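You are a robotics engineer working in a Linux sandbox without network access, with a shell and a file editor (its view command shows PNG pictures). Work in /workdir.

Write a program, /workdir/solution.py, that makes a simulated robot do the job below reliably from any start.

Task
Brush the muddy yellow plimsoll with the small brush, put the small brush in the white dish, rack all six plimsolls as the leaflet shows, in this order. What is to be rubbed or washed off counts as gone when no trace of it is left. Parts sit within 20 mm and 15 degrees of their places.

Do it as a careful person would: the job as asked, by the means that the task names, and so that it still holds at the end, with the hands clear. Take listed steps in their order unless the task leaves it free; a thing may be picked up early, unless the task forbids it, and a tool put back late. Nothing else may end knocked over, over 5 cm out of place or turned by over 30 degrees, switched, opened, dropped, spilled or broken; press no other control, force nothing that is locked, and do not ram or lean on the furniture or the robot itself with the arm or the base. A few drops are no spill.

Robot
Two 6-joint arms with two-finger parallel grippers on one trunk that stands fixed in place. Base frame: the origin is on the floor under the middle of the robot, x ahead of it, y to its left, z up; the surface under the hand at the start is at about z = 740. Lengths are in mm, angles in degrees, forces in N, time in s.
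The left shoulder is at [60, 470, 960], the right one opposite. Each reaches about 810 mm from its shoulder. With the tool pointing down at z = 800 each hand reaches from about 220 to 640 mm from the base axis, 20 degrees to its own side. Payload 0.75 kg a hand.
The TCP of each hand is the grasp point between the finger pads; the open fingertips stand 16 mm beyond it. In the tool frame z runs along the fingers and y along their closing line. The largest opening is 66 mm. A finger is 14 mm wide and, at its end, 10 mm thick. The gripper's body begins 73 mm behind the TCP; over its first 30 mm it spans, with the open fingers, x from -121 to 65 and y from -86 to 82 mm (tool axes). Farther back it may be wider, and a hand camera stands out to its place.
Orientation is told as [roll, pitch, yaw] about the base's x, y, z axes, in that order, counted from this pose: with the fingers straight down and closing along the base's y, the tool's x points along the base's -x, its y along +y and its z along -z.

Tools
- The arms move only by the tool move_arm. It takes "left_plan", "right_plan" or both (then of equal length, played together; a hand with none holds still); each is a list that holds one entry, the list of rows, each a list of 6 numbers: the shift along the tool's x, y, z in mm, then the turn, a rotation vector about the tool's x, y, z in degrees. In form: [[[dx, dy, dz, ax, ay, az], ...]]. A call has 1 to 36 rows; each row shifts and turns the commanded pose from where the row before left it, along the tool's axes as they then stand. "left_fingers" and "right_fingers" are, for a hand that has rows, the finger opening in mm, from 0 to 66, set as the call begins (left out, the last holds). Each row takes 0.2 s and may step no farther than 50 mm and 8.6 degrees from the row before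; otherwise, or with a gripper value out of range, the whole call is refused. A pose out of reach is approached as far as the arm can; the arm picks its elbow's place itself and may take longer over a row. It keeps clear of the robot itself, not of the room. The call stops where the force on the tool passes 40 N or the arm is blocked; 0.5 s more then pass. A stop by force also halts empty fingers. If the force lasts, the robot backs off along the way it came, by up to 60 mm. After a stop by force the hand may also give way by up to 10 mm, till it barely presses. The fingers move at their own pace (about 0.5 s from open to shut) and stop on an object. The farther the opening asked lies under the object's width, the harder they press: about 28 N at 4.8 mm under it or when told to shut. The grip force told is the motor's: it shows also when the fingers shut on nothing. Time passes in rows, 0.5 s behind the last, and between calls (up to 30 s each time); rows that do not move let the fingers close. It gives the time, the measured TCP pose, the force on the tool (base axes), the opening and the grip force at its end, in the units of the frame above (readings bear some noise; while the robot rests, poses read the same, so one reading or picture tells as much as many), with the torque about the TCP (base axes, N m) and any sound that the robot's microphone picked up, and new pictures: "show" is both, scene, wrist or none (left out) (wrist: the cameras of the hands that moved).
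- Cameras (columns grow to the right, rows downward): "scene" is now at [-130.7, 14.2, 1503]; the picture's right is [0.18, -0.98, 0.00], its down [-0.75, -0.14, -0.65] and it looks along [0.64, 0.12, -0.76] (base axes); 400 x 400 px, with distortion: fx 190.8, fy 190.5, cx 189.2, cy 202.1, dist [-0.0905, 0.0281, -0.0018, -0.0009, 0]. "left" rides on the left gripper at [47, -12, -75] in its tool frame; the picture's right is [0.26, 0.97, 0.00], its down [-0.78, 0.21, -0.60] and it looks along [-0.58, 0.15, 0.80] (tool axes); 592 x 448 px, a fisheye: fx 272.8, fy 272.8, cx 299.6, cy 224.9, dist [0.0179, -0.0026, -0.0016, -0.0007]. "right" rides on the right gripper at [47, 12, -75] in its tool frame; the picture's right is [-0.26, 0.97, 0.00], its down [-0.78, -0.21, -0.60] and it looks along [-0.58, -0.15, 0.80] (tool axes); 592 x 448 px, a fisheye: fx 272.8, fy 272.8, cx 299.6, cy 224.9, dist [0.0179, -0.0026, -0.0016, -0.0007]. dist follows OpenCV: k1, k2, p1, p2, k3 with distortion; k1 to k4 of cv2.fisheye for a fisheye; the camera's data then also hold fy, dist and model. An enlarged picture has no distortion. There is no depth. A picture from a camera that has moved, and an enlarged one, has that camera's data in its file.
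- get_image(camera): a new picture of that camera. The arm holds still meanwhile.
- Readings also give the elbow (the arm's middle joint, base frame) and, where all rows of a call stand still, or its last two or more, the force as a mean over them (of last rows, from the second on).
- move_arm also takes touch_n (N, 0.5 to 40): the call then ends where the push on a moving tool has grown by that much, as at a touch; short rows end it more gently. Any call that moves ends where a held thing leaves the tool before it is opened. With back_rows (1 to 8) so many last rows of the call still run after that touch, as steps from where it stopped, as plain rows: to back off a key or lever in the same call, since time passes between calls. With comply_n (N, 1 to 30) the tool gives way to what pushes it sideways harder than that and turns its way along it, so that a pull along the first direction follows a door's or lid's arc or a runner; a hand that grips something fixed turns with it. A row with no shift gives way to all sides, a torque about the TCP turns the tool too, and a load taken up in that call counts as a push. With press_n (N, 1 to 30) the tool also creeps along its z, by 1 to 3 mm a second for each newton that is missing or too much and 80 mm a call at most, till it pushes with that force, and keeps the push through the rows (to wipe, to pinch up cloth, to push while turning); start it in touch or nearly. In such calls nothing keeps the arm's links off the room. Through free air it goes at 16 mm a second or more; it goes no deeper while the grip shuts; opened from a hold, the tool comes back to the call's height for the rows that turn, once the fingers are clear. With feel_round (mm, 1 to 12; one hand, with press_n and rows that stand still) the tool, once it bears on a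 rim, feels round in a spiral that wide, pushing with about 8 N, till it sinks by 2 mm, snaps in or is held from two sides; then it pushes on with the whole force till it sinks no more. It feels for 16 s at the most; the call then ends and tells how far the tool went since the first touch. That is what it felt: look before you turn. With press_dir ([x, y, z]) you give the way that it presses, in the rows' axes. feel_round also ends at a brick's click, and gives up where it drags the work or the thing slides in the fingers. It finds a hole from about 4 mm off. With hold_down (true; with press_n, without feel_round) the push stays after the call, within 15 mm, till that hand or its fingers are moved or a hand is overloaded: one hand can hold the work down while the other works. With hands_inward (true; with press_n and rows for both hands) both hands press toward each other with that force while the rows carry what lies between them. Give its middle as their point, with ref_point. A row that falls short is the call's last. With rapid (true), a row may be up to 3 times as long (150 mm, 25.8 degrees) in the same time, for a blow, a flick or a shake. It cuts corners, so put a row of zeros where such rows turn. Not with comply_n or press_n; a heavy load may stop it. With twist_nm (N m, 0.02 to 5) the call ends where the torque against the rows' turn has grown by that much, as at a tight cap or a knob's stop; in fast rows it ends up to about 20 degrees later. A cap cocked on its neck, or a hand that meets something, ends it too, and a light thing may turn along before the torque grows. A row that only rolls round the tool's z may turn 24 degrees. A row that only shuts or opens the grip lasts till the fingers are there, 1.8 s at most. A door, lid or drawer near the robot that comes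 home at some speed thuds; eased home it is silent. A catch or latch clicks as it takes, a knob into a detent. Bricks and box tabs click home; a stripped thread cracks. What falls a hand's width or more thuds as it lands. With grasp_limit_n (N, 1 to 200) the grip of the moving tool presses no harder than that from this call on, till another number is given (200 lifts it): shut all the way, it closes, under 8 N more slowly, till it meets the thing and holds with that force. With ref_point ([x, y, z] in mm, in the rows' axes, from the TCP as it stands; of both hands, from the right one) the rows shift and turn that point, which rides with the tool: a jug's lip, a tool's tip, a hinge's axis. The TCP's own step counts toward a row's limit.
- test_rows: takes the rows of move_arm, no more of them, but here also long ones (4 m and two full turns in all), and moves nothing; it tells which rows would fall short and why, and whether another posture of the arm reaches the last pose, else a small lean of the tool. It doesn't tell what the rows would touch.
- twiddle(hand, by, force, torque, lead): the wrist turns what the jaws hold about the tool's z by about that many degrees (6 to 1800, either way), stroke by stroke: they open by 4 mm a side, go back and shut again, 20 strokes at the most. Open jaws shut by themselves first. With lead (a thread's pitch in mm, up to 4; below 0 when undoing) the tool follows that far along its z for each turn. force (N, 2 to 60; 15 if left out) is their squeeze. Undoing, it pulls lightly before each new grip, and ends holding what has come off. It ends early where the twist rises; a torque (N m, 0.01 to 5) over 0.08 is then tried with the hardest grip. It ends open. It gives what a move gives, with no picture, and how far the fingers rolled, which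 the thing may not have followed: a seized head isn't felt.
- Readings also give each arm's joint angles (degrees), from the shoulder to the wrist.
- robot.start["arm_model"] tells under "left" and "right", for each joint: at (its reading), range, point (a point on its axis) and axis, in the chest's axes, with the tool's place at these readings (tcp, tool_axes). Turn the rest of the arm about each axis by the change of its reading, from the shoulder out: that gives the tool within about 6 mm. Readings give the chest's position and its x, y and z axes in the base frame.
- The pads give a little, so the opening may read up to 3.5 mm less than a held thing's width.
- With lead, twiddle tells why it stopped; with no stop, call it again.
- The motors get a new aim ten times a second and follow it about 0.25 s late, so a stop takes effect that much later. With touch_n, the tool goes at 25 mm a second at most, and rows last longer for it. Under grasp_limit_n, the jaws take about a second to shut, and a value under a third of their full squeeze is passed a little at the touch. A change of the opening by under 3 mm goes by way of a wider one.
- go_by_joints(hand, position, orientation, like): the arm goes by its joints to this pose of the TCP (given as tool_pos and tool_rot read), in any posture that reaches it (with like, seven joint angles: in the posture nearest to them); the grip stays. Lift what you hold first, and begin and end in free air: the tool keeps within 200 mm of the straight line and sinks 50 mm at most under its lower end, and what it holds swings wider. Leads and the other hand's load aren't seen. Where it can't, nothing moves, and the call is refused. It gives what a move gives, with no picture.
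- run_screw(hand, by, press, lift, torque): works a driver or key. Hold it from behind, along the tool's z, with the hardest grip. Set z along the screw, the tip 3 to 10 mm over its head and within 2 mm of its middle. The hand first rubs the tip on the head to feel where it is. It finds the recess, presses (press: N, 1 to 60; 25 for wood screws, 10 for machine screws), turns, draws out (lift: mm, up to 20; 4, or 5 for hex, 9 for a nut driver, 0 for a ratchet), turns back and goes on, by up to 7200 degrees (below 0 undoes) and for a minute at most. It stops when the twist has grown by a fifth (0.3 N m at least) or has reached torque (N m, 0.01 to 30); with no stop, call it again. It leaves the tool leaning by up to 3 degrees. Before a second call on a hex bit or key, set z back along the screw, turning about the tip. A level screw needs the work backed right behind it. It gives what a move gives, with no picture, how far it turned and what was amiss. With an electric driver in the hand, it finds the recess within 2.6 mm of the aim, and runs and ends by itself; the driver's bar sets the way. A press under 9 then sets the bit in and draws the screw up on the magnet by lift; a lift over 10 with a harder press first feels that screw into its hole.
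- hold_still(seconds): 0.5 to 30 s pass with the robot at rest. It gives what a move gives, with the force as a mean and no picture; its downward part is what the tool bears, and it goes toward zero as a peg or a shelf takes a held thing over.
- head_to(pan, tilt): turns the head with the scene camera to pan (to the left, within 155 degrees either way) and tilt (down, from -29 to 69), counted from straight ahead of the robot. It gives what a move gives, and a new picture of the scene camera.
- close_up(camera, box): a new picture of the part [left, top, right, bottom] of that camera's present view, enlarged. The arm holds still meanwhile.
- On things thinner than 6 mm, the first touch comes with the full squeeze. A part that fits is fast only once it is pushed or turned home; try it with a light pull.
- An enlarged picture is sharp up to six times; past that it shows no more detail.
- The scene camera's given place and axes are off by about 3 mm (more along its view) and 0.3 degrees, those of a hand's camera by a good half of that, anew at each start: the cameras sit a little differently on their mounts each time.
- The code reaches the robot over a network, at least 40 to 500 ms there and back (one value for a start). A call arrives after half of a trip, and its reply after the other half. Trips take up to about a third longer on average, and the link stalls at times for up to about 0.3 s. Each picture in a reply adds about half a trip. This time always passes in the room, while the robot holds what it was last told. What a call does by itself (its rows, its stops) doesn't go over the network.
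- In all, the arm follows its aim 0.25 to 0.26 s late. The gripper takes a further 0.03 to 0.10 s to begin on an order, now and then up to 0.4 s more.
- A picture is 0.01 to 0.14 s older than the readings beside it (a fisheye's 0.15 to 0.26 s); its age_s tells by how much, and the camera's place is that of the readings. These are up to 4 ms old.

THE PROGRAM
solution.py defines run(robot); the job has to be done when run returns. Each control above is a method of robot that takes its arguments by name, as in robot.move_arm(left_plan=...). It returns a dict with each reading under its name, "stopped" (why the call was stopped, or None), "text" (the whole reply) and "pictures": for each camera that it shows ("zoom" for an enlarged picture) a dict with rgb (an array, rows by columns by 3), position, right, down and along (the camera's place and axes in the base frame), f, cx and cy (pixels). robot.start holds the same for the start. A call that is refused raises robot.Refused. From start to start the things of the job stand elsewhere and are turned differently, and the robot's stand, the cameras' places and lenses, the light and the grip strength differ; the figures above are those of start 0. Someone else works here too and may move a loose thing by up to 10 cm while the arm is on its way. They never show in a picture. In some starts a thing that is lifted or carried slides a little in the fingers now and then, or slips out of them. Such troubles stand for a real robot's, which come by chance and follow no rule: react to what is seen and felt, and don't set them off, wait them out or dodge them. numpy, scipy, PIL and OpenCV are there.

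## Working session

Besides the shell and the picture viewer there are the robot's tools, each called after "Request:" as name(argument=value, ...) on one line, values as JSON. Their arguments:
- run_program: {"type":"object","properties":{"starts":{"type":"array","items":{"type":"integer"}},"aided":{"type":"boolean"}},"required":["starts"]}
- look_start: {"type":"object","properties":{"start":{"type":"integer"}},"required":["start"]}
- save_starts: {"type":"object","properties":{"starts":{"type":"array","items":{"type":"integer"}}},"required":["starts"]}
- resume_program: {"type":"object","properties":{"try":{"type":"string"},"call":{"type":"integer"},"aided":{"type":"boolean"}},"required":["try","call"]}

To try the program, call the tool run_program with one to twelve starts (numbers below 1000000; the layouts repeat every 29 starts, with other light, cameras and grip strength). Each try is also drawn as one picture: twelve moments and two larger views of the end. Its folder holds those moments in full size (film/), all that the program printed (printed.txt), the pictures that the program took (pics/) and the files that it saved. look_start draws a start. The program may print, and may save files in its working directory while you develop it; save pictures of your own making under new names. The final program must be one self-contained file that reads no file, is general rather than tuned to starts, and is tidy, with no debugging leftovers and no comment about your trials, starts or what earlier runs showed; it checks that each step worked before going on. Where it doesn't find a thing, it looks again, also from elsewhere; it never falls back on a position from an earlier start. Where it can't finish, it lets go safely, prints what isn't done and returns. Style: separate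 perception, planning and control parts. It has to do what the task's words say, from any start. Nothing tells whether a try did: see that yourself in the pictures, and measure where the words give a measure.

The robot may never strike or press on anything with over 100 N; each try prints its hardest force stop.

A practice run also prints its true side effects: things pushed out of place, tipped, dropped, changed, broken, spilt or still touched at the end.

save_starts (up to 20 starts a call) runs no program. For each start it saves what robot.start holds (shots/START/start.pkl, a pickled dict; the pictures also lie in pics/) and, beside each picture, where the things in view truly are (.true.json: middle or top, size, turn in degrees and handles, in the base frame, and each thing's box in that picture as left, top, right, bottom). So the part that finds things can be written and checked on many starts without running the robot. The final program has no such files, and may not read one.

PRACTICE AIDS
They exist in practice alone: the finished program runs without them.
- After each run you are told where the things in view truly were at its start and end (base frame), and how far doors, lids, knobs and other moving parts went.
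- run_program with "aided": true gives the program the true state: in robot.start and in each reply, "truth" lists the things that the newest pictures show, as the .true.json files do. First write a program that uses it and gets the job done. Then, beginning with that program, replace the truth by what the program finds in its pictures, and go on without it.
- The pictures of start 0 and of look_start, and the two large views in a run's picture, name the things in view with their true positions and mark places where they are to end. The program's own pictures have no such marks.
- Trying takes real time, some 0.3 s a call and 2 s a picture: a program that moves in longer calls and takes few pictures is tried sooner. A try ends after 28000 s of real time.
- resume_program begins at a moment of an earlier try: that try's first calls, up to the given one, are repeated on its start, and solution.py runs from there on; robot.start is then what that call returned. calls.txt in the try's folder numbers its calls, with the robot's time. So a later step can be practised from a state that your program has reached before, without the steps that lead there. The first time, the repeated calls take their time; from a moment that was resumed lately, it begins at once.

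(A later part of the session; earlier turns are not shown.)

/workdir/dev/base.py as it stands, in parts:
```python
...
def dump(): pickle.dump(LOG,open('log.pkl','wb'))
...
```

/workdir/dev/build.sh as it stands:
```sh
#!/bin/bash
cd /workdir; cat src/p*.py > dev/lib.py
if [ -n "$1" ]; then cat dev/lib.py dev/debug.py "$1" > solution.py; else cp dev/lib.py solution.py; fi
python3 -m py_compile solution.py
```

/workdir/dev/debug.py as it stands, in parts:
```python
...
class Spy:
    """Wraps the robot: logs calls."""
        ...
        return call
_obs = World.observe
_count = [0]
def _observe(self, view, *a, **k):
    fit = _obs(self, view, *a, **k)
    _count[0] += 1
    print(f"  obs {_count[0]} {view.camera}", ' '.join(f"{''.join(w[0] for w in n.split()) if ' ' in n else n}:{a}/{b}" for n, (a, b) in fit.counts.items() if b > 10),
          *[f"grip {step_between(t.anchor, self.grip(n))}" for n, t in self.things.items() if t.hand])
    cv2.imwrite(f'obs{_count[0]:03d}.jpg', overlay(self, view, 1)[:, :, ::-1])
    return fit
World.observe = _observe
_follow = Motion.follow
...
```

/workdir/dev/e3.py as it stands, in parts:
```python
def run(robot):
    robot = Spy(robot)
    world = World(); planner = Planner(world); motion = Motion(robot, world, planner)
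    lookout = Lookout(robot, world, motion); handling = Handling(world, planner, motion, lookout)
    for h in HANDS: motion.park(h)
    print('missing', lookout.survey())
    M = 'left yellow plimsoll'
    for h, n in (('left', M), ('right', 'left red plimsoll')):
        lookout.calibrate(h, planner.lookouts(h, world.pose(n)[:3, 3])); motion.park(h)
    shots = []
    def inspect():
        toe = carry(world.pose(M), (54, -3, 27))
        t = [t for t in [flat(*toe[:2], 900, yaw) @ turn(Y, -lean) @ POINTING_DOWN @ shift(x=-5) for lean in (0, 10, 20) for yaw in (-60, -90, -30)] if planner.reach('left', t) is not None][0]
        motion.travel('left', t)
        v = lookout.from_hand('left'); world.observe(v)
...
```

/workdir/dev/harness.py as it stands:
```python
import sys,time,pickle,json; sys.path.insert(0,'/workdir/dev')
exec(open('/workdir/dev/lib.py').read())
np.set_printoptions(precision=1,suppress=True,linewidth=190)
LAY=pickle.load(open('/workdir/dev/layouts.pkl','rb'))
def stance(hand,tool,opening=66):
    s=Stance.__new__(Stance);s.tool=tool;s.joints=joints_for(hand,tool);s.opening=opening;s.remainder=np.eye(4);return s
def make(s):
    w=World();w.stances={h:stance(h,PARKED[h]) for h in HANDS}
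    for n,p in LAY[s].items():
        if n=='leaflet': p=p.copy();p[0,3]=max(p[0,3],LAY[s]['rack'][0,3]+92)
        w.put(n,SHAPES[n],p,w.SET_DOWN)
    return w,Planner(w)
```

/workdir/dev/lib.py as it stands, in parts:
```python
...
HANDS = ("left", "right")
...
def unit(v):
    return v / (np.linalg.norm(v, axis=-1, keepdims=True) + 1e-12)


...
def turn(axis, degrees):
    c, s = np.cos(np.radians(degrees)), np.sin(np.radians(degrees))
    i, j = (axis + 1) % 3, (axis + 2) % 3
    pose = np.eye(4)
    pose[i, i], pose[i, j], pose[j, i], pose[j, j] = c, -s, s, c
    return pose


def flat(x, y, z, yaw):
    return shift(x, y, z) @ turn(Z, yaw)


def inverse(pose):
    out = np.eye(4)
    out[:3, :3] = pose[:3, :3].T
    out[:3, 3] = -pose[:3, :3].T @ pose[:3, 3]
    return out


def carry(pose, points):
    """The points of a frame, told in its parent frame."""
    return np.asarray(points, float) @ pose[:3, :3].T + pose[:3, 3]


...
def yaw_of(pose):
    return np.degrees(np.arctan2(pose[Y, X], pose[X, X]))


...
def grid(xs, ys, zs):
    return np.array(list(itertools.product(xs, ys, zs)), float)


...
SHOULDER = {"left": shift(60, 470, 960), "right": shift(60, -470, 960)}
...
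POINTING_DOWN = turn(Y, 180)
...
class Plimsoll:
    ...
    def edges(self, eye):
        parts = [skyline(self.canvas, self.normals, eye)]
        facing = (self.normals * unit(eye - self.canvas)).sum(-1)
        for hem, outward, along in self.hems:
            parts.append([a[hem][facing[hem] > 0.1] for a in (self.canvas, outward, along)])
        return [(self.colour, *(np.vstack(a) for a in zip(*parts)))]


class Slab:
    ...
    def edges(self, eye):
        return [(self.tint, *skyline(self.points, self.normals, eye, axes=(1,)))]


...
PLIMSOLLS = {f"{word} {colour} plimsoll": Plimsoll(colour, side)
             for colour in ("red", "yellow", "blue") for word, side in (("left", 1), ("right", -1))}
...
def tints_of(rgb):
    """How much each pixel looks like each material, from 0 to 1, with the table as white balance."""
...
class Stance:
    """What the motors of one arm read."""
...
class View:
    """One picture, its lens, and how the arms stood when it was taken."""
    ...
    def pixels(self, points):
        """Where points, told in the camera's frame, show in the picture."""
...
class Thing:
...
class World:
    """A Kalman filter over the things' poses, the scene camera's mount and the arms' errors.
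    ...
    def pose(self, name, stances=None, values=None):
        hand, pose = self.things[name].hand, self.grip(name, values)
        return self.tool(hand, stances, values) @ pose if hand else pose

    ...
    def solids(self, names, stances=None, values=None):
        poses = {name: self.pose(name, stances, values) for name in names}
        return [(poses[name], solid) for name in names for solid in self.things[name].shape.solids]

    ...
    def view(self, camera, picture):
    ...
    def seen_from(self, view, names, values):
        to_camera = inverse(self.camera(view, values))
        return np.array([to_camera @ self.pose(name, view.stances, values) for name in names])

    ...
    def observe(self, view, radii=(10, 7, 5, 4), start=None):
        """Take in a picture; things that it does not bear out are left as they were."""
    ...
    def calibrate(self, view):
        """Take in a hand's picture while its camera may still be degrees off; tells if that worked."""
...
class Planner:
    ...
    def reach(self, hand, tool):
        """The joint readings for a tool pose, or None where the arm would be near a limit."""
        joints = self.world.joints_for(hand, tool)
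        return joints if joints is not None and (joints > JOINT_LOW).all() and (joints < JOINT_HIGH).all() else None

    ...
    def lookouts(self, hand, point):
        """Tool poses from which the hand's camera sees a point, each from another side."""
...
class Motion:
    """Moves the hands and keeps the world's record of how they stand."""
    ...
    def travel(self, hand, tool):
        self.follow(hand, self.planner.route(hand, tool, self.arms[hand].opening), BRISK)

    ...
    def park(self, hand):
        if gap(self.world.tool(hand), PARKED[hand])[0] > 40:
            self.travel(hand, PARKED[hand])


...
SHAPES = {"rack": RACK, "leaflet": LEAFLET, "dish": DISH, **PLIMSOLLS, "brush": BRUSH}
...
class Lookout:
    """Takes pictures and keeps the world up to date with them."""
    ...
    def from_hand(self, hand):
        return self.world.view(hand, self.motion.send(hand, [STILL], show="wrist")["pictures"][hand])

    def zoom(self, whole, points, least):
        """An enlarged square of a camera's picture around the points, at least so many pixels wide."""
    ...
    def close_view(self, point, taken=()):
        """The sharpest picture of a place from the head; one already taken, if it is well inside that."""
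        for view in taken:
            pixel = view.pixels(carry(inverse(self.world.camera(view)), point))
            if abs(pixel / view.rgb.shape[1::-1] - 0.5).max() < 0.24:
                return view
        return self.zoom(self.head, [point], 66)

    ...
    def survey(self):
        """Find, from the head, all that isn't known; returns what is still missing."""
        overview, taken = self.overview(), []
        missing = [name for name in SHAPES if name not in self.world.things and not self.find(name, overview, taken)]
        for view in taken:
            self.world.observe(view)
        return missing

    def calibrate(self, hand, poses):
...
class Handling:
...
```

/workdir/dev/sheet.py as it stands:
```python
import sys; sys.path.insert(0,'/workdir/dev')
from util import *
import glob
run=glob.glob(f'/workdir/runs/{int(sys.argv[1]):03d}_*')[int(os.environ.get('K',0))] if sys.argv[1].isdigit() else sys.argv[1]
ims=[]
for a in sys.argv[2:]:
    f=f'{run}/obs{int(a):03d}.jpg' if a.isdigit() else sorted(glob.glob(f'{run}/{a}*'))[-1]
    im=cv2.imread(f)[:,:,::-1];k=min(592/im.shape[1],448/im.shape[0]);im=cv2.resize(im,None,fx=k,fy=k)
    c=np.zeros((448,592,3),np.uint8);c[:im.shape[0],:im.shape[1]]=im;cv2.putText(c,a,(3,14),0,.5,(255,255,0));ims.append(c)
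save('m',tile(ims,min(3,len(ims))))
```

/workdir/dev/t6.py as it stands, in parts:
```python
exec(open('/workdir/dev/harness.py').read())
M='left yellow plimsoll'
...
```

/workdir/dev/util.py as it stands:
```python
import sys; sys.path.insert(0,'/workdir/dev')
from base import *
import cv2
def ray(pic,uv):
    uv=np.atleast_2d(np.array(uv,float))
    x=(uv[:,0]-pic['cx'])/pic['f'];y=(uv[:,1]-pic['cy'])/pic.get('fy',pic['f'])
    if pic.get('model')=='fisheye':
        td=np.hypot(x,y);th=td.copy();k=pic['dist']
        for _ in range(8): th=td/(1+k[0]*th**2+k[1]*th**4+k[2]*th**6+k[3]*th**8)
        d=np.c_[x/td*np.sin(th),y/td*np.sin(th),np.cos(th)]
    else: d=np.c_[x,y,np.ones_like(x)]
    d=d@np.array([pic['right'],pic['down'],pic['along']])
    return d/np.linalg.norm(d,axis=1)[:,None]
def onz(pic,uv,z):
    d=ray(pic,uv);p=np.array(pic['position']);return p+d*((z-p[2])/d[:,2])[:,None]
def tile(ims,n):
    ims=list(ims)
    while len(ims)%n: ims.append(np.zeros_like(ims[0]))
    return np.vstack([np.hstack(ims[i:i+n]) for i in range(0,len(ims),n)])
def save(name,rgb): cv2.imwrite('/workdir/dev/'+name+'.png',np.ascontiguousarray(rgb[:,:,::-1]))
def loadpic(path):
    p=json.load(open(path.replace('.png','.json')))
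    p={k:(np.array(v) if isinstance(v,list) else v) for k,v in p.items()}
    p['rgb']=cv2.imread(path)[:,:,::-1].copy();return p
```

View /workdir/start0/pics/000_scene.png

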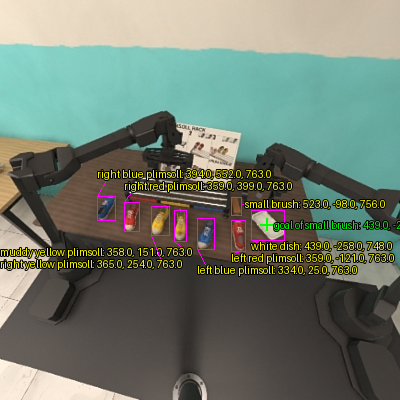

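```bash
cd /workdir && ls runs/016_start0 runs/016_start0/film runs/014_start2 && cat runs/016_start0/printed.txt | tail -60 && ls shots/0 shots/0/pics
```

```text
runs/014_start2:
calls.txt
film
film.png
lags.pkl
obs001.jpg
obs002.jpg
obs003.jpg
obs004.jpg
obs005.jpg
obs006.jpg
obs007.jpg
obs008.jpg
obs009.jpg
obs010.jpg
obs011.jpg
obs012.jpg
obs013.jpg
obs014.jpg
obs015.jpg
obs016.jpg
obs017.jpg
obs018.jpg
obs019.jpg
obs020.jpg
obs021.jpg
obs022.jpg
obs023.jpg
obs024.jpg
obs025.jpg
obs026.jpg
obs027.jpg
obs028.jpg
obs029.jpg
pics
printed.txt
solution.py
toe.png

runs/016_start0:
calls.txt
film
film.png
lags.pkl
obs001.jpg
obs002.jpg
obs003.jpg
obs004.jpg
obs005.jpg
obs006.jpg
obs007.jpg
obs008.jpg
obs009.jpg
obs010.jpg
obs011.jpg
obs012.jpg
obs013.jpg
obs014.jpg
obs015.jpg
obs016.jpg
obs017.jpg
obs018.jpg
pics
printed.txt
solution.py

runs/016_start0/film:
00_0s.png
01_18s.png
02_32s.png
03_48s.png
04_62s.png
05_78s.png
06_84s.png
07_98s.png
08_111s.png
09_125s.png
10_141s.png
11_158s.png
     miss [-1.4  0.1 -0.6] q [ 32.  51.  53.  20.  70. -77.] run [ 1.6  2.4 -1.7 -0.6 -0.   1.8] lag [ 0.01 -0.41 -0.94 -0.05  0.    0.42]
  #30 t94 right rows 1 pos [521.6, -101.7, 847.2] F [-10.4, -7.2, 1.1] w 0.1 g 19.6 
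  obs 13 right lrp:46/55 lbp:40/64 brush:60/60
  #31 t98 right rows 8 pos [522.8, -101.3, 800.4] F [1.2, 0.2, 2.5] w 0.1 g 19.0 
     miss [-0.4  0.9  0.9] q [ 32.  54.  55.  21.  64. -79.] run [-0.1  3.9  1.9  0.8 -5.5 -1.9] lag [-0.07 -0.32 -0.12  0.13 -0.23 -0.24]
  #32 t100 right rows 9 pos [525.0, -99.3, 789.5] F [-3.5, -4.1, 15.6] w 0.1 g 19.7 
     miss [ 1.7  3.  12. ] q [ 32.  56.  55.  22.  62. -80.] run [-0.1  2.2  0.3  0.4 -2.3 -1.2] lag [-0.04  0.64  0.09 -0.47 -0.64 -0.24]
height [1.7 3.  1.9]
  #33 t104 right rows 15 pos [526.5, -111.2, 791.6] F [3.5, 4.0, 3.1] w 0.1 g 19.5 
     miss [ 3.1  6.2 14.1] q [ 31.  53.  59.  22.  61. -82.] run [-1.3 -0.9  4.  -0.1 -1.8 -2.2] lag [-0.59 -1.08  0.37 -0.45 -0.17 -0.27]
height [ 3.1 -8.9  4. ]
  #34 t108 right rows 11 pos [529.4, -115.1, 860.9] F [5.5, 4.0, -4.8] w 0.1 g 19.5 
     miss [ 3.1 -4.3 -0.8] q [ 31.  48.  55.  20.  69. -78.] run [ 0.  -5.5 -3.3 -1.4  8.3  3.4] lag [-0.09 -2.55 -0.41 -0.02 -0.25  0.28]
  #35 t110 right rows 4 pos [530.4, -115.2, 864.1] F [1.8, 1.1, -3.6] w 65.9 g 0.0 
  #36 t111 right rows 1 pos [530.5, -115.1, 864.6] F [2.8, 2.7, -3.8] w 65.9 g 0.1 
found True
  obs 14 right rack:158/164 lrp:52/63 rrp:56/78 lyp:7/25 ryp:22/41 rbp:33/56 brush:58/60
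MOVED [ 0.6  2.8  0.1  0.1 -0.   0. ]
  #37 t115 right rows 4 pos [531.5, -114.7, 865.9] F [11.7, 6.9, -1.0] w 40.1 g 0.1 
clear 18.009185365334133
  #38 t117 right rows 6 pos [523.0, -98.7, 845.2] F [-14.1, -9.0, 0.7] w 40.1 g 0.1 
     miss [-0.2  0.4 -2.5] q [ 32.  51.  52.  20.  70. -76.] run [ 1.6  3.3 -2.8  0.1  1.   1.8] lag [ 0.05 -0.73 -0.45  0.14 -0.03  0.06]
  #39 t118 right rows 1 pos [523.1, -98.6, 845.2] F [-12.3, -8.7, 0.3] w 40.1 g 0.0 
  obs 15 right rack:130/137 lrp:45/53 rrp:14/29 ryp:11/18 rbp:17/25 brush:56/60
  #40 t122 right rows 8 pos [522.9, -98.7, 799.8] F [-0.7, -1.8, 2.6] w 40.1 g 0.0 
     miss [-0.5  0.7  0.4] q [ 32.  55.  54.  21.  64. -78.] run [-0.   3.3  2.6  0.7 -5.7 -2.4] lag [ 0.03 -0.47 -0.27 -0.15 -0.11 -0.1 ]
  #41 t125 right rows 9 pos [525.8, -98.5, 789.9] F [-1.1, -2.1, 13.2] w 40.8 g 2.1 
     miss [ 2.4  1.  10.5] q [ 32.  56.  54.  21.  63. -79.] run [-0.   1.9  0.2  0.1 -1.9 -0.8] lag [ 0.1   0.5  -0.19 -0.21 -0.36 -0.53]
height [2.4 1.  2.4]
  #42 t128 right rows 14 pos [527.4, -111.6, 791.4] F [13.9, 6.8, 1.9] w 39.8 g 0.0 
     miss [ 3.9  3.  12. ] q [ 31.  54.  58.  22.  61. -81.] run [-1.2 -0.9  3.9  0.4 -1.6 -2.5] lag [-0.16 -1.27 -0.17 -0.34  0.16 -0.11]
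height [  3.9 -12.    3.9]
  #43 t131 right rows 11 pos [526.8, -111.9, 858.9] F [0.8, 0.4, -5.1] w 40.0 g 0.2 
     miss [-0.5 -0.8 -2.6] q [ 31.  48.  55.  21.  69. -78.] run [ 0.  -5.5 -3.3 -1.4  8.3  3.5] lag [-0.14 -2.61 -0.59  0.01 -0.09  0.24]
  #44 t133 right rows 4 pos [528.4, -111.8, 862.7] F [13.4, 8.0, -2.4] w 66.1 g 0.1 
  #45 t134 right rows 1 pos [528.5, -111.8, 863.0] F [12.9, 7.5, -1.5] w 66.1 g 0.0 
found True
  obs 16 right rack:157/164 lrp:48/59 rrp:56/79 lyp:7/25 ryp:28/43 rbp:34/56 brush:59/60
MOVED [-0.5  0.5  0.1  0.   0.   0.2]
  #46 t139 right rows 4 pos [528.9, -111.8, 864.3] F [3.2, 2.2, -3.2] w 0.0 g 19.8 
clear 21.626527381986364
  #47 t141 right rows 6 pos [522.8, -98.6, 846.2] F [-13.8, -7.9, -0.1] w 0.0 g 19.6 
     miss [ 0.   0.1 -1.3] q [ 32.  51.  52.  20.  70. -76.] run [ 1.4  3.3 -3.2 -0.2  1.5  1.3] lag [ 0.02 -0.57 -0.69  0.03  0.19  0.03]
  #48 t142 right rows 1 pos [522.8, -98.5, 846.3] F [-12.9, -8.8, -0.5] w 0.0 g 19.4 
  obs 17 right lrp:45/53 lbp:39/63 brush:59/60
  #49 t145 right rows 8 pos [523.4, -98.7, 800.6] F [1.4, 0.0, 3.4] w 0.0 g 19.3 
     miss [0.5 0.2 1.4] q [ 32.  55.  54.  21.  64. -79.] run [-0.   3.7  2.2  0.8 -5.4 -2.3] lag [-0.01 -0.28 -0.44  0.14  0.14 -0.13]
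  #50 t148 right rows 9 pos [525.2, -96.5, 789.8] F [-3.0, -1.7, 12.6] w 0.0 g 19.6 
     miss [ 2.2  2.6 10.6] q [ 32.  56.  54.  22.  63. -79.] run [-0.   2.1 -0.   0.4 -1.8 -0.9] lag [-0.04  0.6  -0.47 -0.12  0.06 -0.33]
height [2.2 2.6 2.5]
  #51 t151 right rows 12 pos [545.6, -90.4, 789.8] F [-15.5, -7.7, 11.3] w 0.0 g 19.8 
     miss [-2.3  8.5 10.6] q [ 32.  62.  41.  21.  69. -78.] run [ -1.3   7.4 -12.8  -1.1   6.6   0.9] lag [-0.83  0.31 -0.26 -0.61 -0.19 -0.14]
height [22.7  8.5  2.5]
  #52 t155 right rows 12 pos [549.6, -96.3, 860.2] F [-0.3, 0.9, -5.6] w 0.0 g 19.1 
     miss [ 4.1 -6.4  0.3] q [ 31.  58.  37.  20.  78. -75.] run [ 0.  -4.3 -5.1 -0.9  8.8  3.3] lag [-0.15 -2.24 -1.23  0.02  0.35  0.34]
  #53 t157 right rows 4 pos [551.6, -95.3, 868.1] F [6.4, 4.2, -0.6] w 65.7 g 0.0 
  #54 t158 right rows 1 pos [551.7, -95.3, 868.3] F [7.1, 4.4, -1.2] w 65.7 g 0.1 
found True
  obs 18 right rack:152/163 lrp:38/45 rrp:40/57 lyp:2/16 ryp:12/28 rbp:36/54 brush:58/60
MOVED [15.4 -0.7  0.1  0.1 -0.  -0.5]
shots/0:
pics
start.pkl

shots/0/pics:
000_left.json
000_left.png
000_left.true.json
000_right.json
000_right.png
000_right.true.json
000_scene.json
000_scene.png
000_scene.true.json
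```

```bash
cd /workdir && ./dev/build.sh && cat > dev/t7.py <<'E'
exec(open('/workdir/dev/harness.py').read())
S=0.42
ims=[]
for s in range(29):
    w,pl=make(s)
    im=np.full((330,460,3),255,np.uint8)
    def px(p): return np.c_[(650-p[:,1])*S,(830-p[:,0])*S].astype(np.int32)
    for n,t in w.things.items():
        col={'red':(220,0,0),'yellow':(200,170,0),'blue':(0,0,220)}.get(getattr(t.shape,'colour',None),(90,90,90))
        if n=='brush': col=(200,100,0)
        for p,so in w.solids([n]):
            h=cv2.convexHull(px(carry(p,so.corners)))
            if n=='brush' or n=='left yellow plimsoll': cv2.fillConvexPoly(im,h,col)
            else: cv2.polylines(im,[h],True,col,1)
        if n in PLIMSOLLS: cv2.circle(im,tuple(px(carry(w.pose(n),[[60,0,0]]))[0]),3,(0,0,0),-1)
    for h in HANDS: cv2.circle(im,tuple(px(SHOULDER[h][None,:3,3])[0]),4,(0,0,0),-1)
    b=inverse(w.pose('rack'))@w.pose('brush')
    cv2.putText(im,f"{s} {b[0,3]:.0f},{b[1,3]:.0f} y{yaw_of(b):.0f} rack yaw {yaw_of(w.pose('rack')):.0f}",(3,14),0,.5,(0,0,0))
    ims.append(im)
ims+= [ims[0]*0]*1
cv2.imwrite('dev/m.png',np.vstack([np.hstack(ims[i:i+4]) for i in range(0,16,4)])[:,:,::-1])
ims+= [ims[0]*0]*2
cv2.imwrite('dev/m2.png',np.vstack([np.hstack(ims[i:i+4]) for i in range(16,32,4)])[:,:,::-1])
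E
OMP_NUM_THREADS=1 python3 dev/t7.py
```

```text
(no output)
```

View /workdir/dev/m.png

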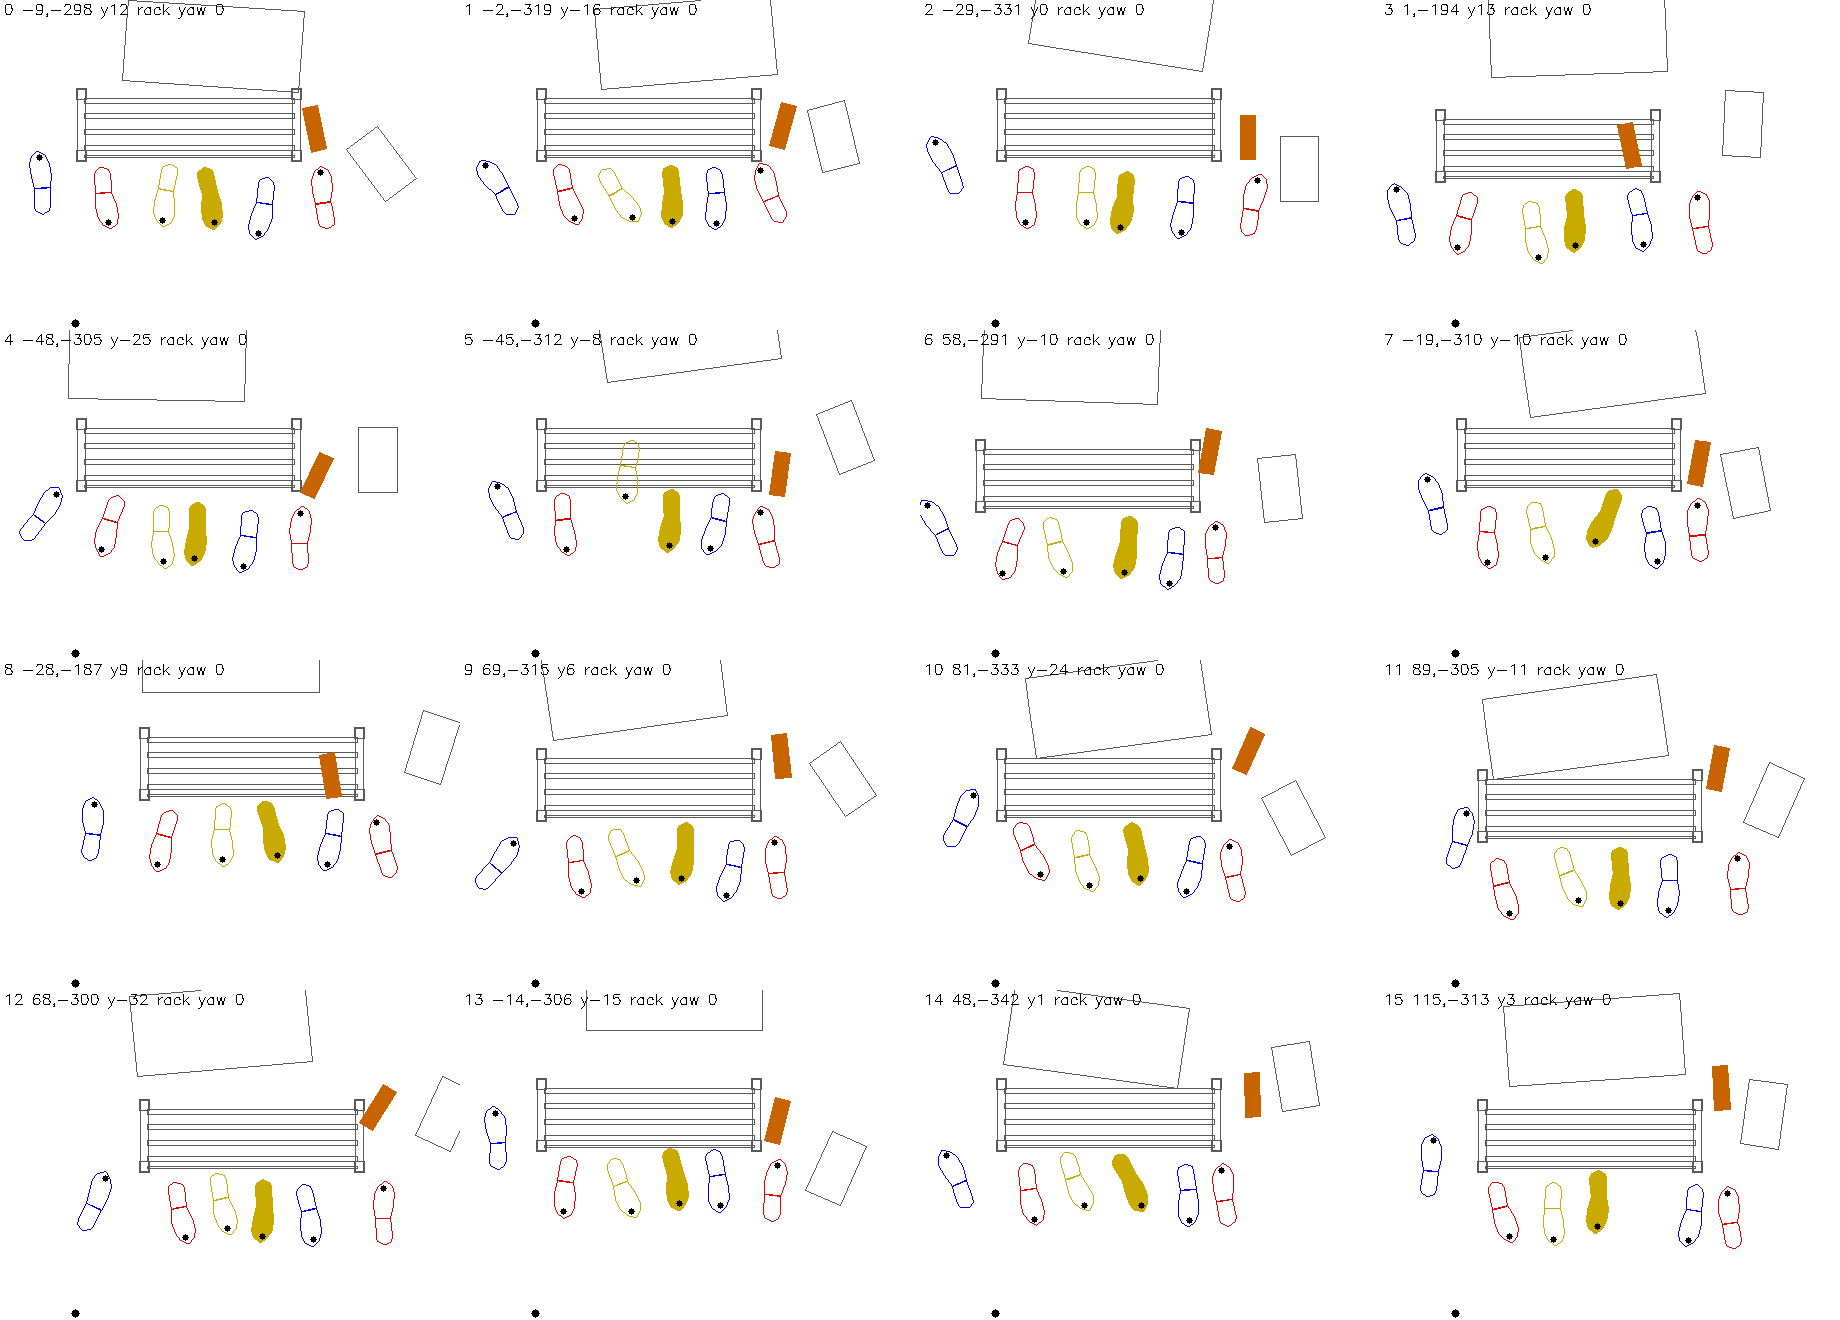

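View /workdir/dev/m2.png

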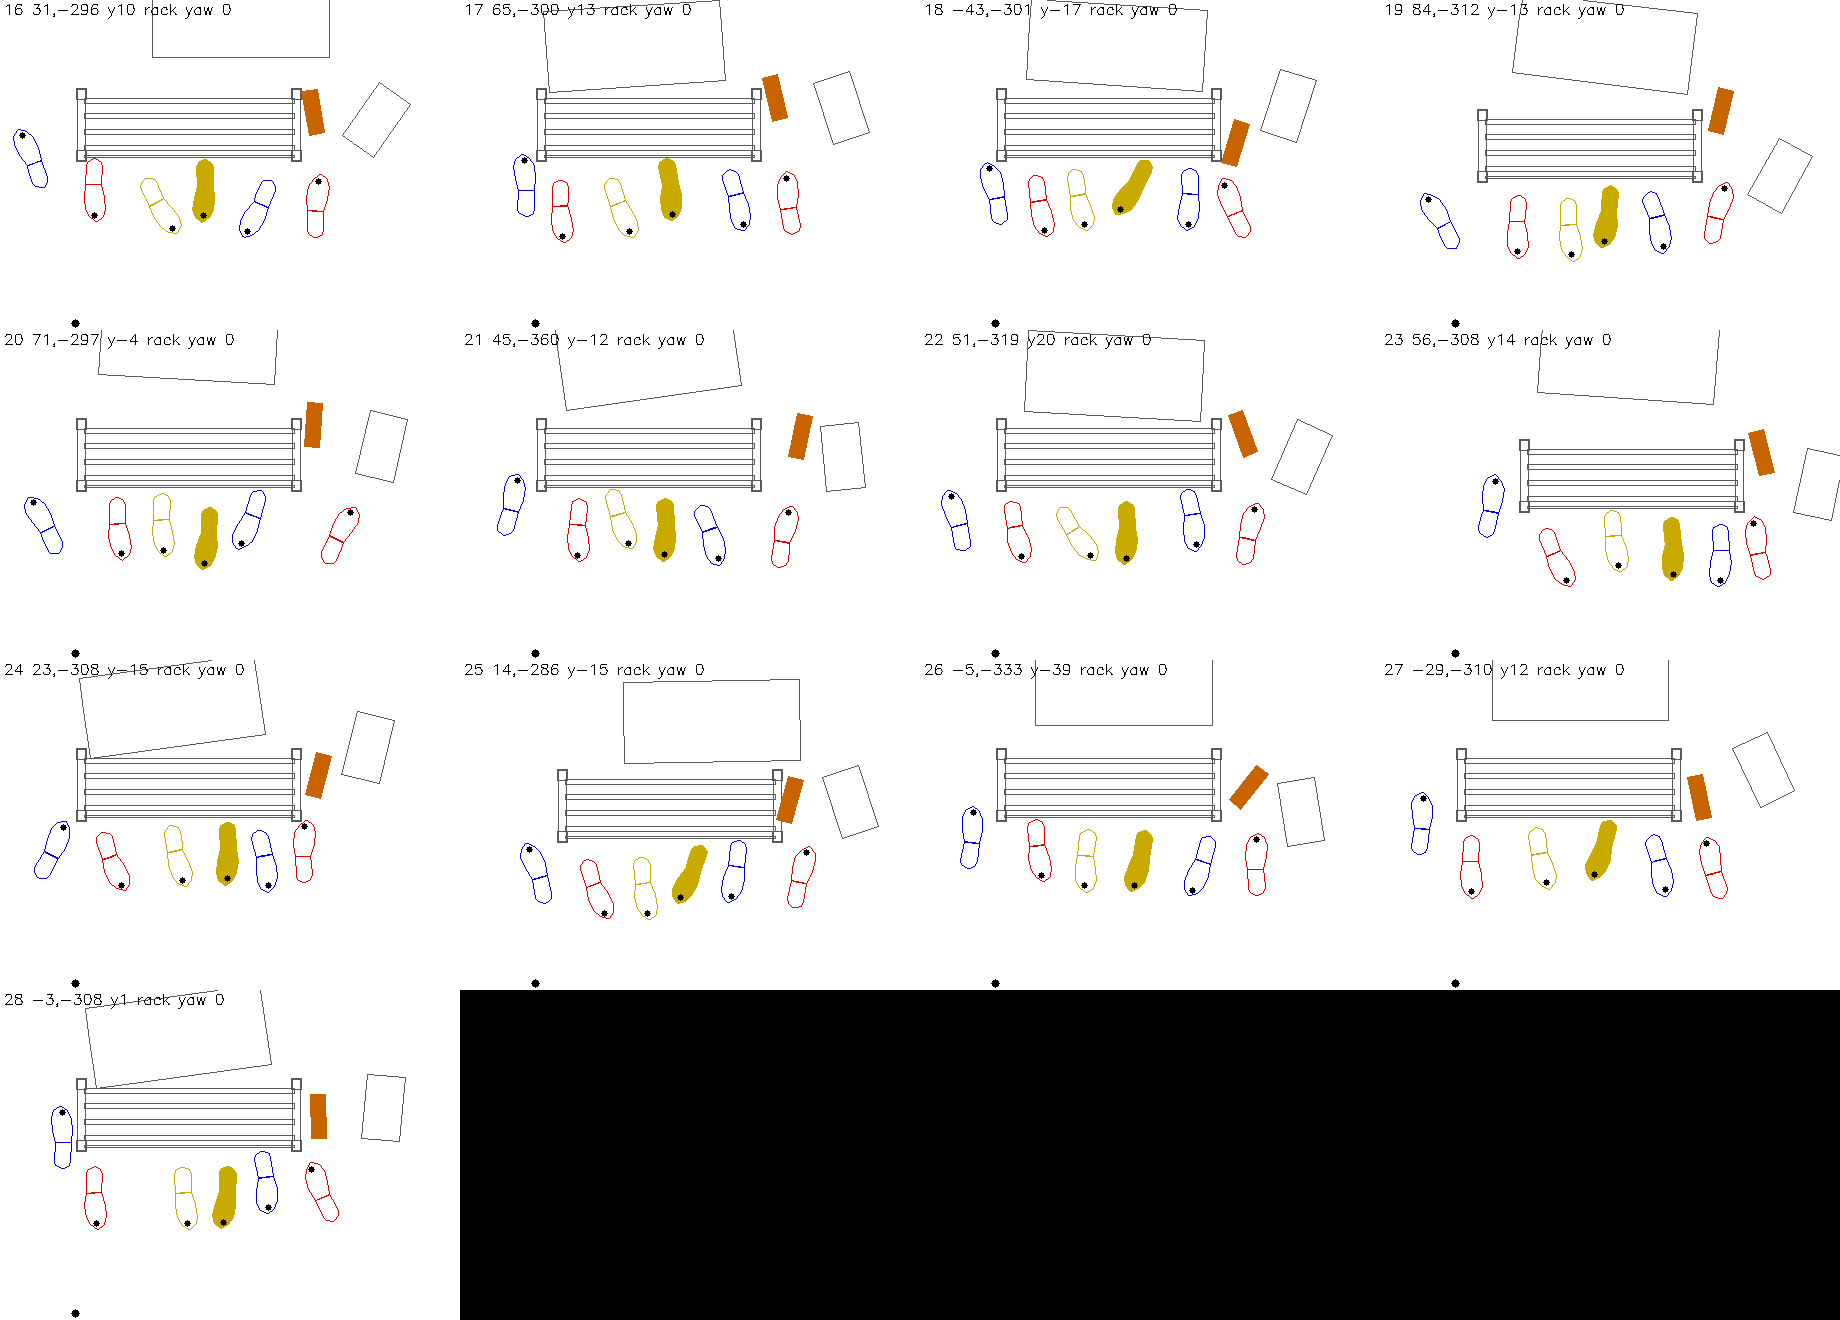

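```bash
cd /workdir && ls runs/016_start0/pics | head -60; python3 dev/sheet.py 16 6 8 9 14 film/06 film/11
```

```text
000_left.json
000_left.png
000_right.json
000_right.png
000_scene.json
000_scene.png
006_zoom.json
006_zoom.png
007_zoom.json
007_zoom.png
009_zoom.json
009_zoom.png
010_zoom.json
010_zoom.png
011_zoom.json
011_zoom.png
013_zoom.json
013_zoom.png
015_zoom.json
015_zoom.png
016_zoom.json
016_zoom.png
020_right.json
020_right.png
023_right.json
023_right.png
026_right.json
026_right.png
030_right.json
030_right.png
038_right.json
038_right.png
042_right.json
042_right.png
050_right.json
050_right.png
055_right.json
055_right.png
063_right.json
063_right.png
067_right.json
067_right.png
074_right.json
074_right.png
```

View /workdir/dev/m.png

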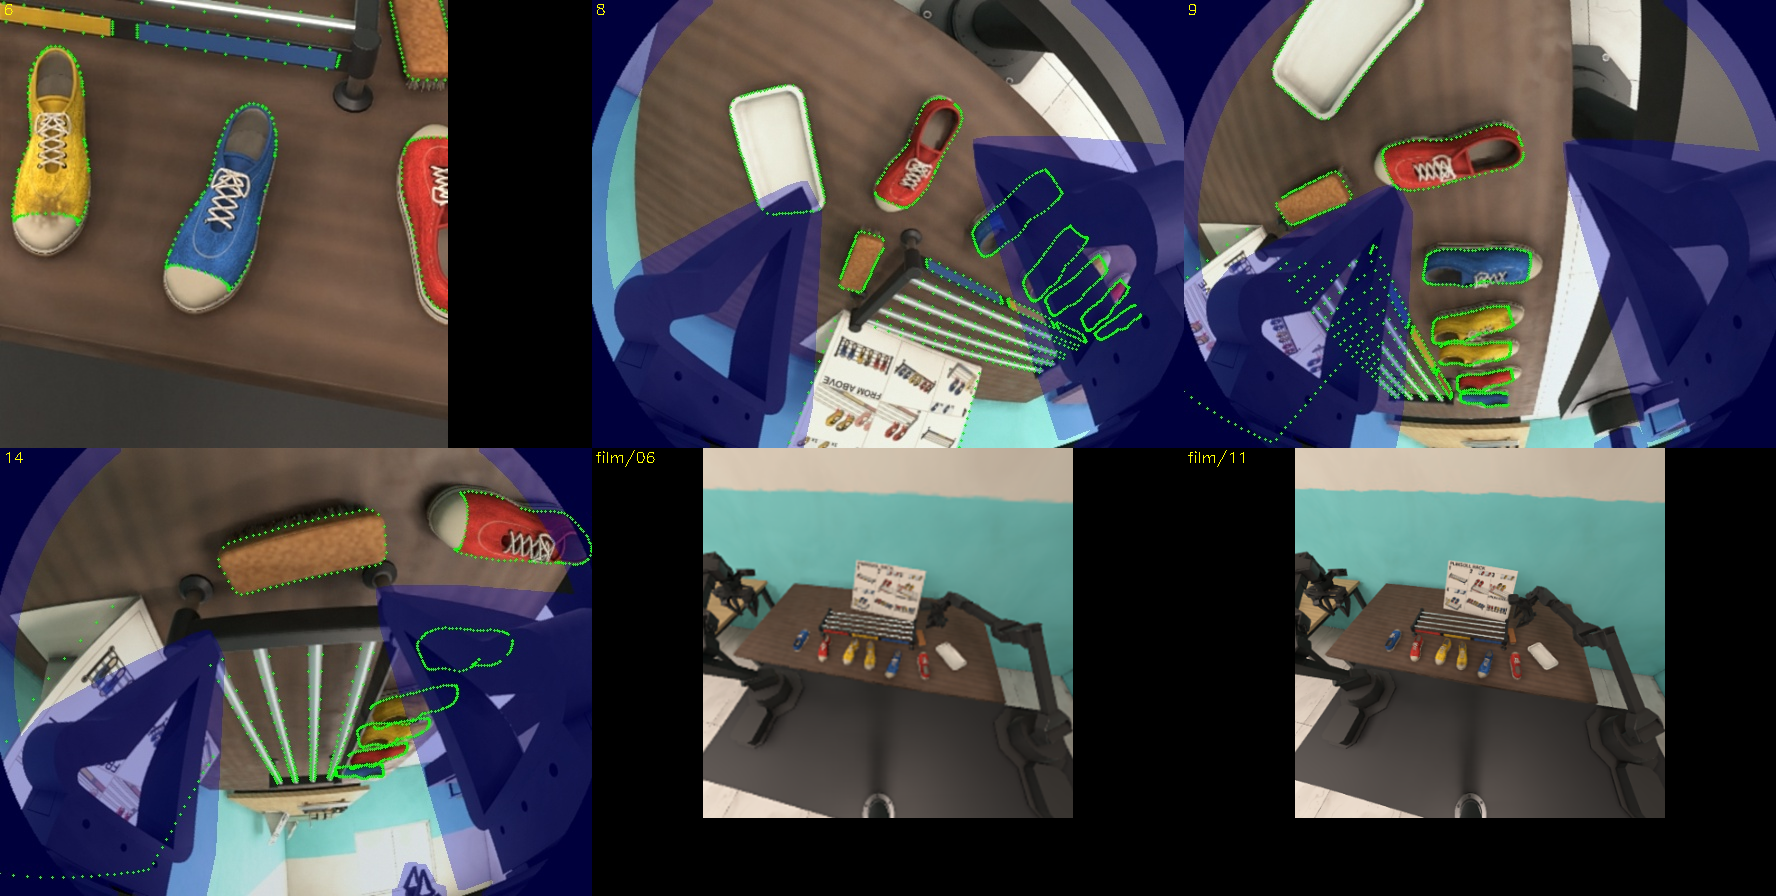

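View /workdir/dev/toe_ref.png

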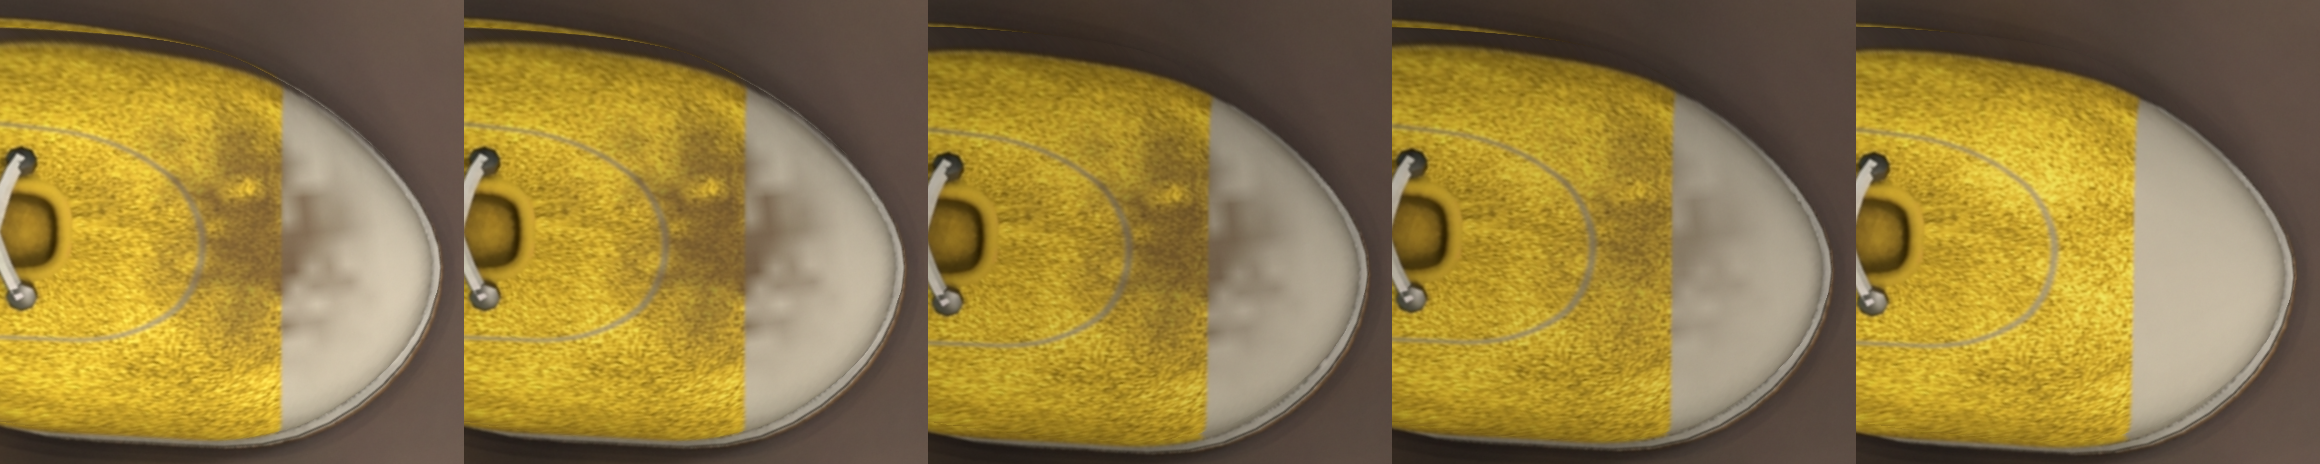

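```bash
cd /workdir && cat runs/016_start0/pics/042_right.json; head -c 1500 runs/016_start0/calls.txt; cat shots/0/pics/000_scene.true.json | head -c 2500
```

```text
{"position": [524.6, -174.8, 900.3], "right": [-0.9971, 0.0129, 0.0751], "down": [0.0699, 0.5479, 0.8336], "along": [-0.0304, 0.8364, -0.5473], "f": 272.8, "cx": 299.6, "cy": 224.9, "fy": 272.8, "dist": [0.0179, -0.0026, -0.0016, -0.0007], "model": "fisheye", "age_s": 0.207}1 1.0 s go_by_joints
2 2.0 s go_by_joints
3 6.9 s move_arm
4 11.8 s move_arm
5 12.2 s close_up
6 17.5 s close_up
7 19.6 s close_up
8 22.3 s close_up
9 25.2 s close_up
10 31.4 s close_up
11 33.3 s close_up
12 38.4 s close_up
13 48.2 s move_arm
14 49.3 s move_arm
15 54.6 s move_arm
16 55.7 s move_arm
17 61.5 s move_arm
18 62.6 s move_arm
19 65.6 s move_arm
20 70.5 s move_arm
21 71.6 s move_arm
22 75.0 s move_arm
23 77.5 s move_arm
24 80.8 s move_arm
25 83.9 s move_arm
26 86.0 s move_arm
27 87.1 s move_arm
28 91.3 s move_arm
29 93.2 s move_arm
30 94.3 s move_arm
31 97.8 s move_arm
32 100.4 s move_arm
33 104.4 s move_arm
34 107.5 s move_arm
35 109.6 s move_arm
36 110.7 s move_arm
37 115.0 s move_arm
38 117.2 s move_arm
39 118.3 s move_arm
40 121.8 s move_arm
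41 124.6 s move_arm
42 128.3 s move_arm
43 131.4 s move_arm
44 133.3 s move_arm
45 134.4 s move_arm
46 138.6 s move_arm
47 140.7 s move_arm
48 141.8 s move_arm
49 145.2 s move_arm
50 147.9 s move_arm
51 151.2 s move_arm
52 154.6 s move_arm
53 156.7 s move_arm
54 157.8 s move_arm
{"time_s": 0.0, "things": [{"name": "small brush", "centre": [523.0, -98.0, 756.0], "size": [105.0, 36.0, 32.0], "yaw": 12.0, "tilt": 0, "foot_top_z": [740.0, 772.0], "box": [231, 197, 241, 215]}, {"name": "muddy yellow plimsoll", "centre": [358.0, 151.0, 763.0], "size": [152.0, 54.0, 47.0], "yaw": -169.0, "tilt": 0, "foot_top_z": [740.0, 787.0], "box": [174, 210, 186, 241]}, {"name": "dish", "top": [439.0, -258.0, 744.0], "size": [73.0, 138.0], "yaw": -53.0}, {"name": "left red plimsoll", "centre": [359.0, -121.0, 763.0], "size": [152.0, 54.0, 47.0], "yaw": 8.0, "tilt": 0, "foot_top_z": [740.0, 787.0], "box": [231, 220, 245, 251]}, {"name": "right red plimsoll", "centre": [359.0, 399.0, 763.0], "size": [152.0, 54.0, 47.0], "yaw": -173.0, "tilt": 0, "foot_top_z": [740.0, 787.0], "box": [124, 202, 139, 231]}, {"name": "right yellow plimsoll", "centre": [365.0, 254.0, 763.0], "size": [152.0, 54.0, 47.0], "yaw": 171.0, "tilt": 0, "foot_top_z": [740.0, 787.0], "box": [151, 206, 169, 235]}, {"name": "left blue plimsoll", "centre": [334.0, 25.0, 763.0], "size": [152.0, 54.0, 47.0], "yaw": 171.0, "tilt": 0, "foot_top_z": [740.0, 787.0], "box": [197, 218, 214, 249]}, {"name": "right blue plimsoll", "centre": [394.0, 552.0, 763.0], "size": [152.0, 54.0, 47.0], "yaw": 3.0, "tilt": 0, "foot_top_z": [740.0, 787.0], "box": [97, 196, 115, 220]}, {"name": "white dish", "centre": [439.0, -258.0, 748.0], "size": [85.0, 150.0, 16.0], "yaw": -53.0, "tilt": 0, "foot_top_z": [740.0, 756.0], "box": [251, 210, 284, 240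]}]}
```

```bash
cd /workdir && python3 - <<'E'
s=open('dev/debug.py').read()
s=s.replace("""    cv2.imwrite(f'obs{_count[0]:03d}.jpg', overlay(self, view, 1)[:, :, ::-1])
""","""    cv2.imwrite(f'obs{_count[0]:03d}.jpg', overlay(self, view, 1)[:, :, ::-1])
    dump(self, view, f'obs{_count[0]:03d}')
""")
s=s.replace("_obs = World.observe\n","""def dump(world, view, tag):
    state = dict(values=world.values, spread=world.spread, slots=world.slots, things={n: (t.anchor, t.hand) for n, t in world.things.items()},
                 stances={h: s.__dict__ for h, s in world.stances.items()})
    if view is not None:
        state['view'] = {k: v for k, v in view.__dict__.items() if k not in ('tints', 'rgb', 'covered', 'stances')}
        state['view_stances'] = {h: s.__dict__ for h, s in view.stances.items()}
        state['rgb'] = cv2.imencode('.jpg', view.rgb, [cv2.IMWRITE_JPEG_QUALITY, 97])[1]
        state['covered'] = cv2.imencode('.png', view.covered.astype(np.uint8))[1]
    pickle.dump(state, open(tag + '.pkl', 'wb'))
_obs = World.observe
""")
open('dev/debug.py','w').write(s)
h=open('dev/harness.py').read()
h+='''
import glob
def rundir(run, start=None):
    return sorted(glob.glob(f'/workdir/runs/{run:03d}_start{"*" if start is None else start}'))[0]
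def load(run, tag, start=None):
    st=pickle.load(open(f"{rundir(run,start)}/{tag if isinstance(tag,str) else 'obs%03d'%tag}.pkl",'rb'))
    def S(d):
        s=Stance.__new__(Stance);s.__dict__.update(d);return s
    w=World();w.values,w.spread,w.slots=st['values'],st['spread'],st['slots']
    w.things={n:Thing(n,SHAPES[n],a,h) for n,(a,h) in st['things'].items()}
    w.stances={h:S(d) for h,d in st['stances'].items()}
    v=None
    if 'view' in st:
        v=View.__new__(View);v.__dict__.update(st['view']);v.stances={h:S(d) for h,d in st['view_stances'].items()}
        v.rgb=cv2.imdecode(st['rgb'],1);v.covered=cv2.imdecode(st['covered'],0).astype(np.float32);v.tints=tints_of(v.rgb)
    return w,v
def overlay(world, view, scale=2, names=None):
    im = cv2.resize(view.rgb, None, fx=scale, fy=scale)
    for name in names or world.things:
        local = world.seen_from(view, [name], world.values)[0]
        for tint, p, o, a in world.things[name].shape.edges(inverse(local)[:3, 3]):
            q = carry(local, p)
            for uv in view.pixels(q[unit(q)[:, 2] > 0.2]):
                cv2.circle(im, tuple(np.clip(np.round((uv + .5) * scale - .5), -999, 9999).astype(int)), 1, (0, 255, 0), -1)
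    return im
def save(name,rgb): cv2.imwrite('/workdir/dev/'+name+'.png',np.ascontiguousarray(rgb[:,:,::-1]))
def tile(ims,n):
    H=max(i.shape[0] for i in ims);W=max(i.shape[1] for i in ims)
    ims=[np.pad(i,((0,H-i.shape[0]),(0,W-i.shape[1]),(0,0))) for i in ims]
    while len(ims)%n: ims.append(np.zeros_like(ims[0]))
    return np.vstack([np.hstack(ims[i:i+n]) for i in range(0,len(ims),n)])
'''
open('dev/harness.py','w').write(h)
E
cat > dev/e5.py <<'E'

def run(robot):
    robot = Spy(robot)
    world = World(); planner = Planner(world); motion = Motion(robot, world, planner)
    lookout = Lookout(robot, world, motion); handling = Handling(world, planner, motion, lookout)
    for h in HANDS: motion.park(h)
    missing = lookout.survey()
    print('missing', missing)
    rack = world.pose('rack')
    for y in (-200, 40): world.observe(lookout.close_view(carry(rack, (0, y, 20))))
    h = 'right'
    lookout.calibrate(h, planner.lookouts(h, world.pose('left red plimsoll')[:3, 3]))
    for x, y, z, yaw, lean in ((0, -230, 130, 90, 10), (0, -290, 120, 90, 25), (-60, -256, 120, 0, 20), (-30, -256, 130, 0, 10), (0, -340, 90, 90, 30), (-20, -190, 150, 45, 20)):
        t = world.pose('rack') @ flat(x, y, z, yaw) @ turn(Y, -lean) @ POINTING_DOWN
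        if planner.reach(h, t) is None: print('no reach', x, y); continue
        motion.travel(h, t)
        v = lookout.from_hand(h); world.observe(v)
        world.observe(lookout.zoom(v, carry(world.pose('rack'), grid((-95, 95), (-280, -180), (0, 70))), 100))
    motion.park(h)
    if 'brush' not in missing:
        h = 'left'
        lookout.calibrate(h, planner.lookouts(h, carry(rack, (-100, 40, 0))))
        for x, y, z, yaw, lean in ((-30, 40, 150, 0, 20), (0, 40, 130, -60, 20)):
            t = world.pose('rack') @ flat(x, y, z, yaw) @ turn(Y, -lean) @ POINTING_DOWN
            motion.travel(h, t)
            v = lookout.from_hand(h); world.observe(v)
            world.observe(lookout.zoom(v, carry(world.pose('rack'), grid((-120, 70), (-20, 100), (0, 70))), 100))
E
./dev/build.sh dev/e5.py
```

```text
(no output)
```

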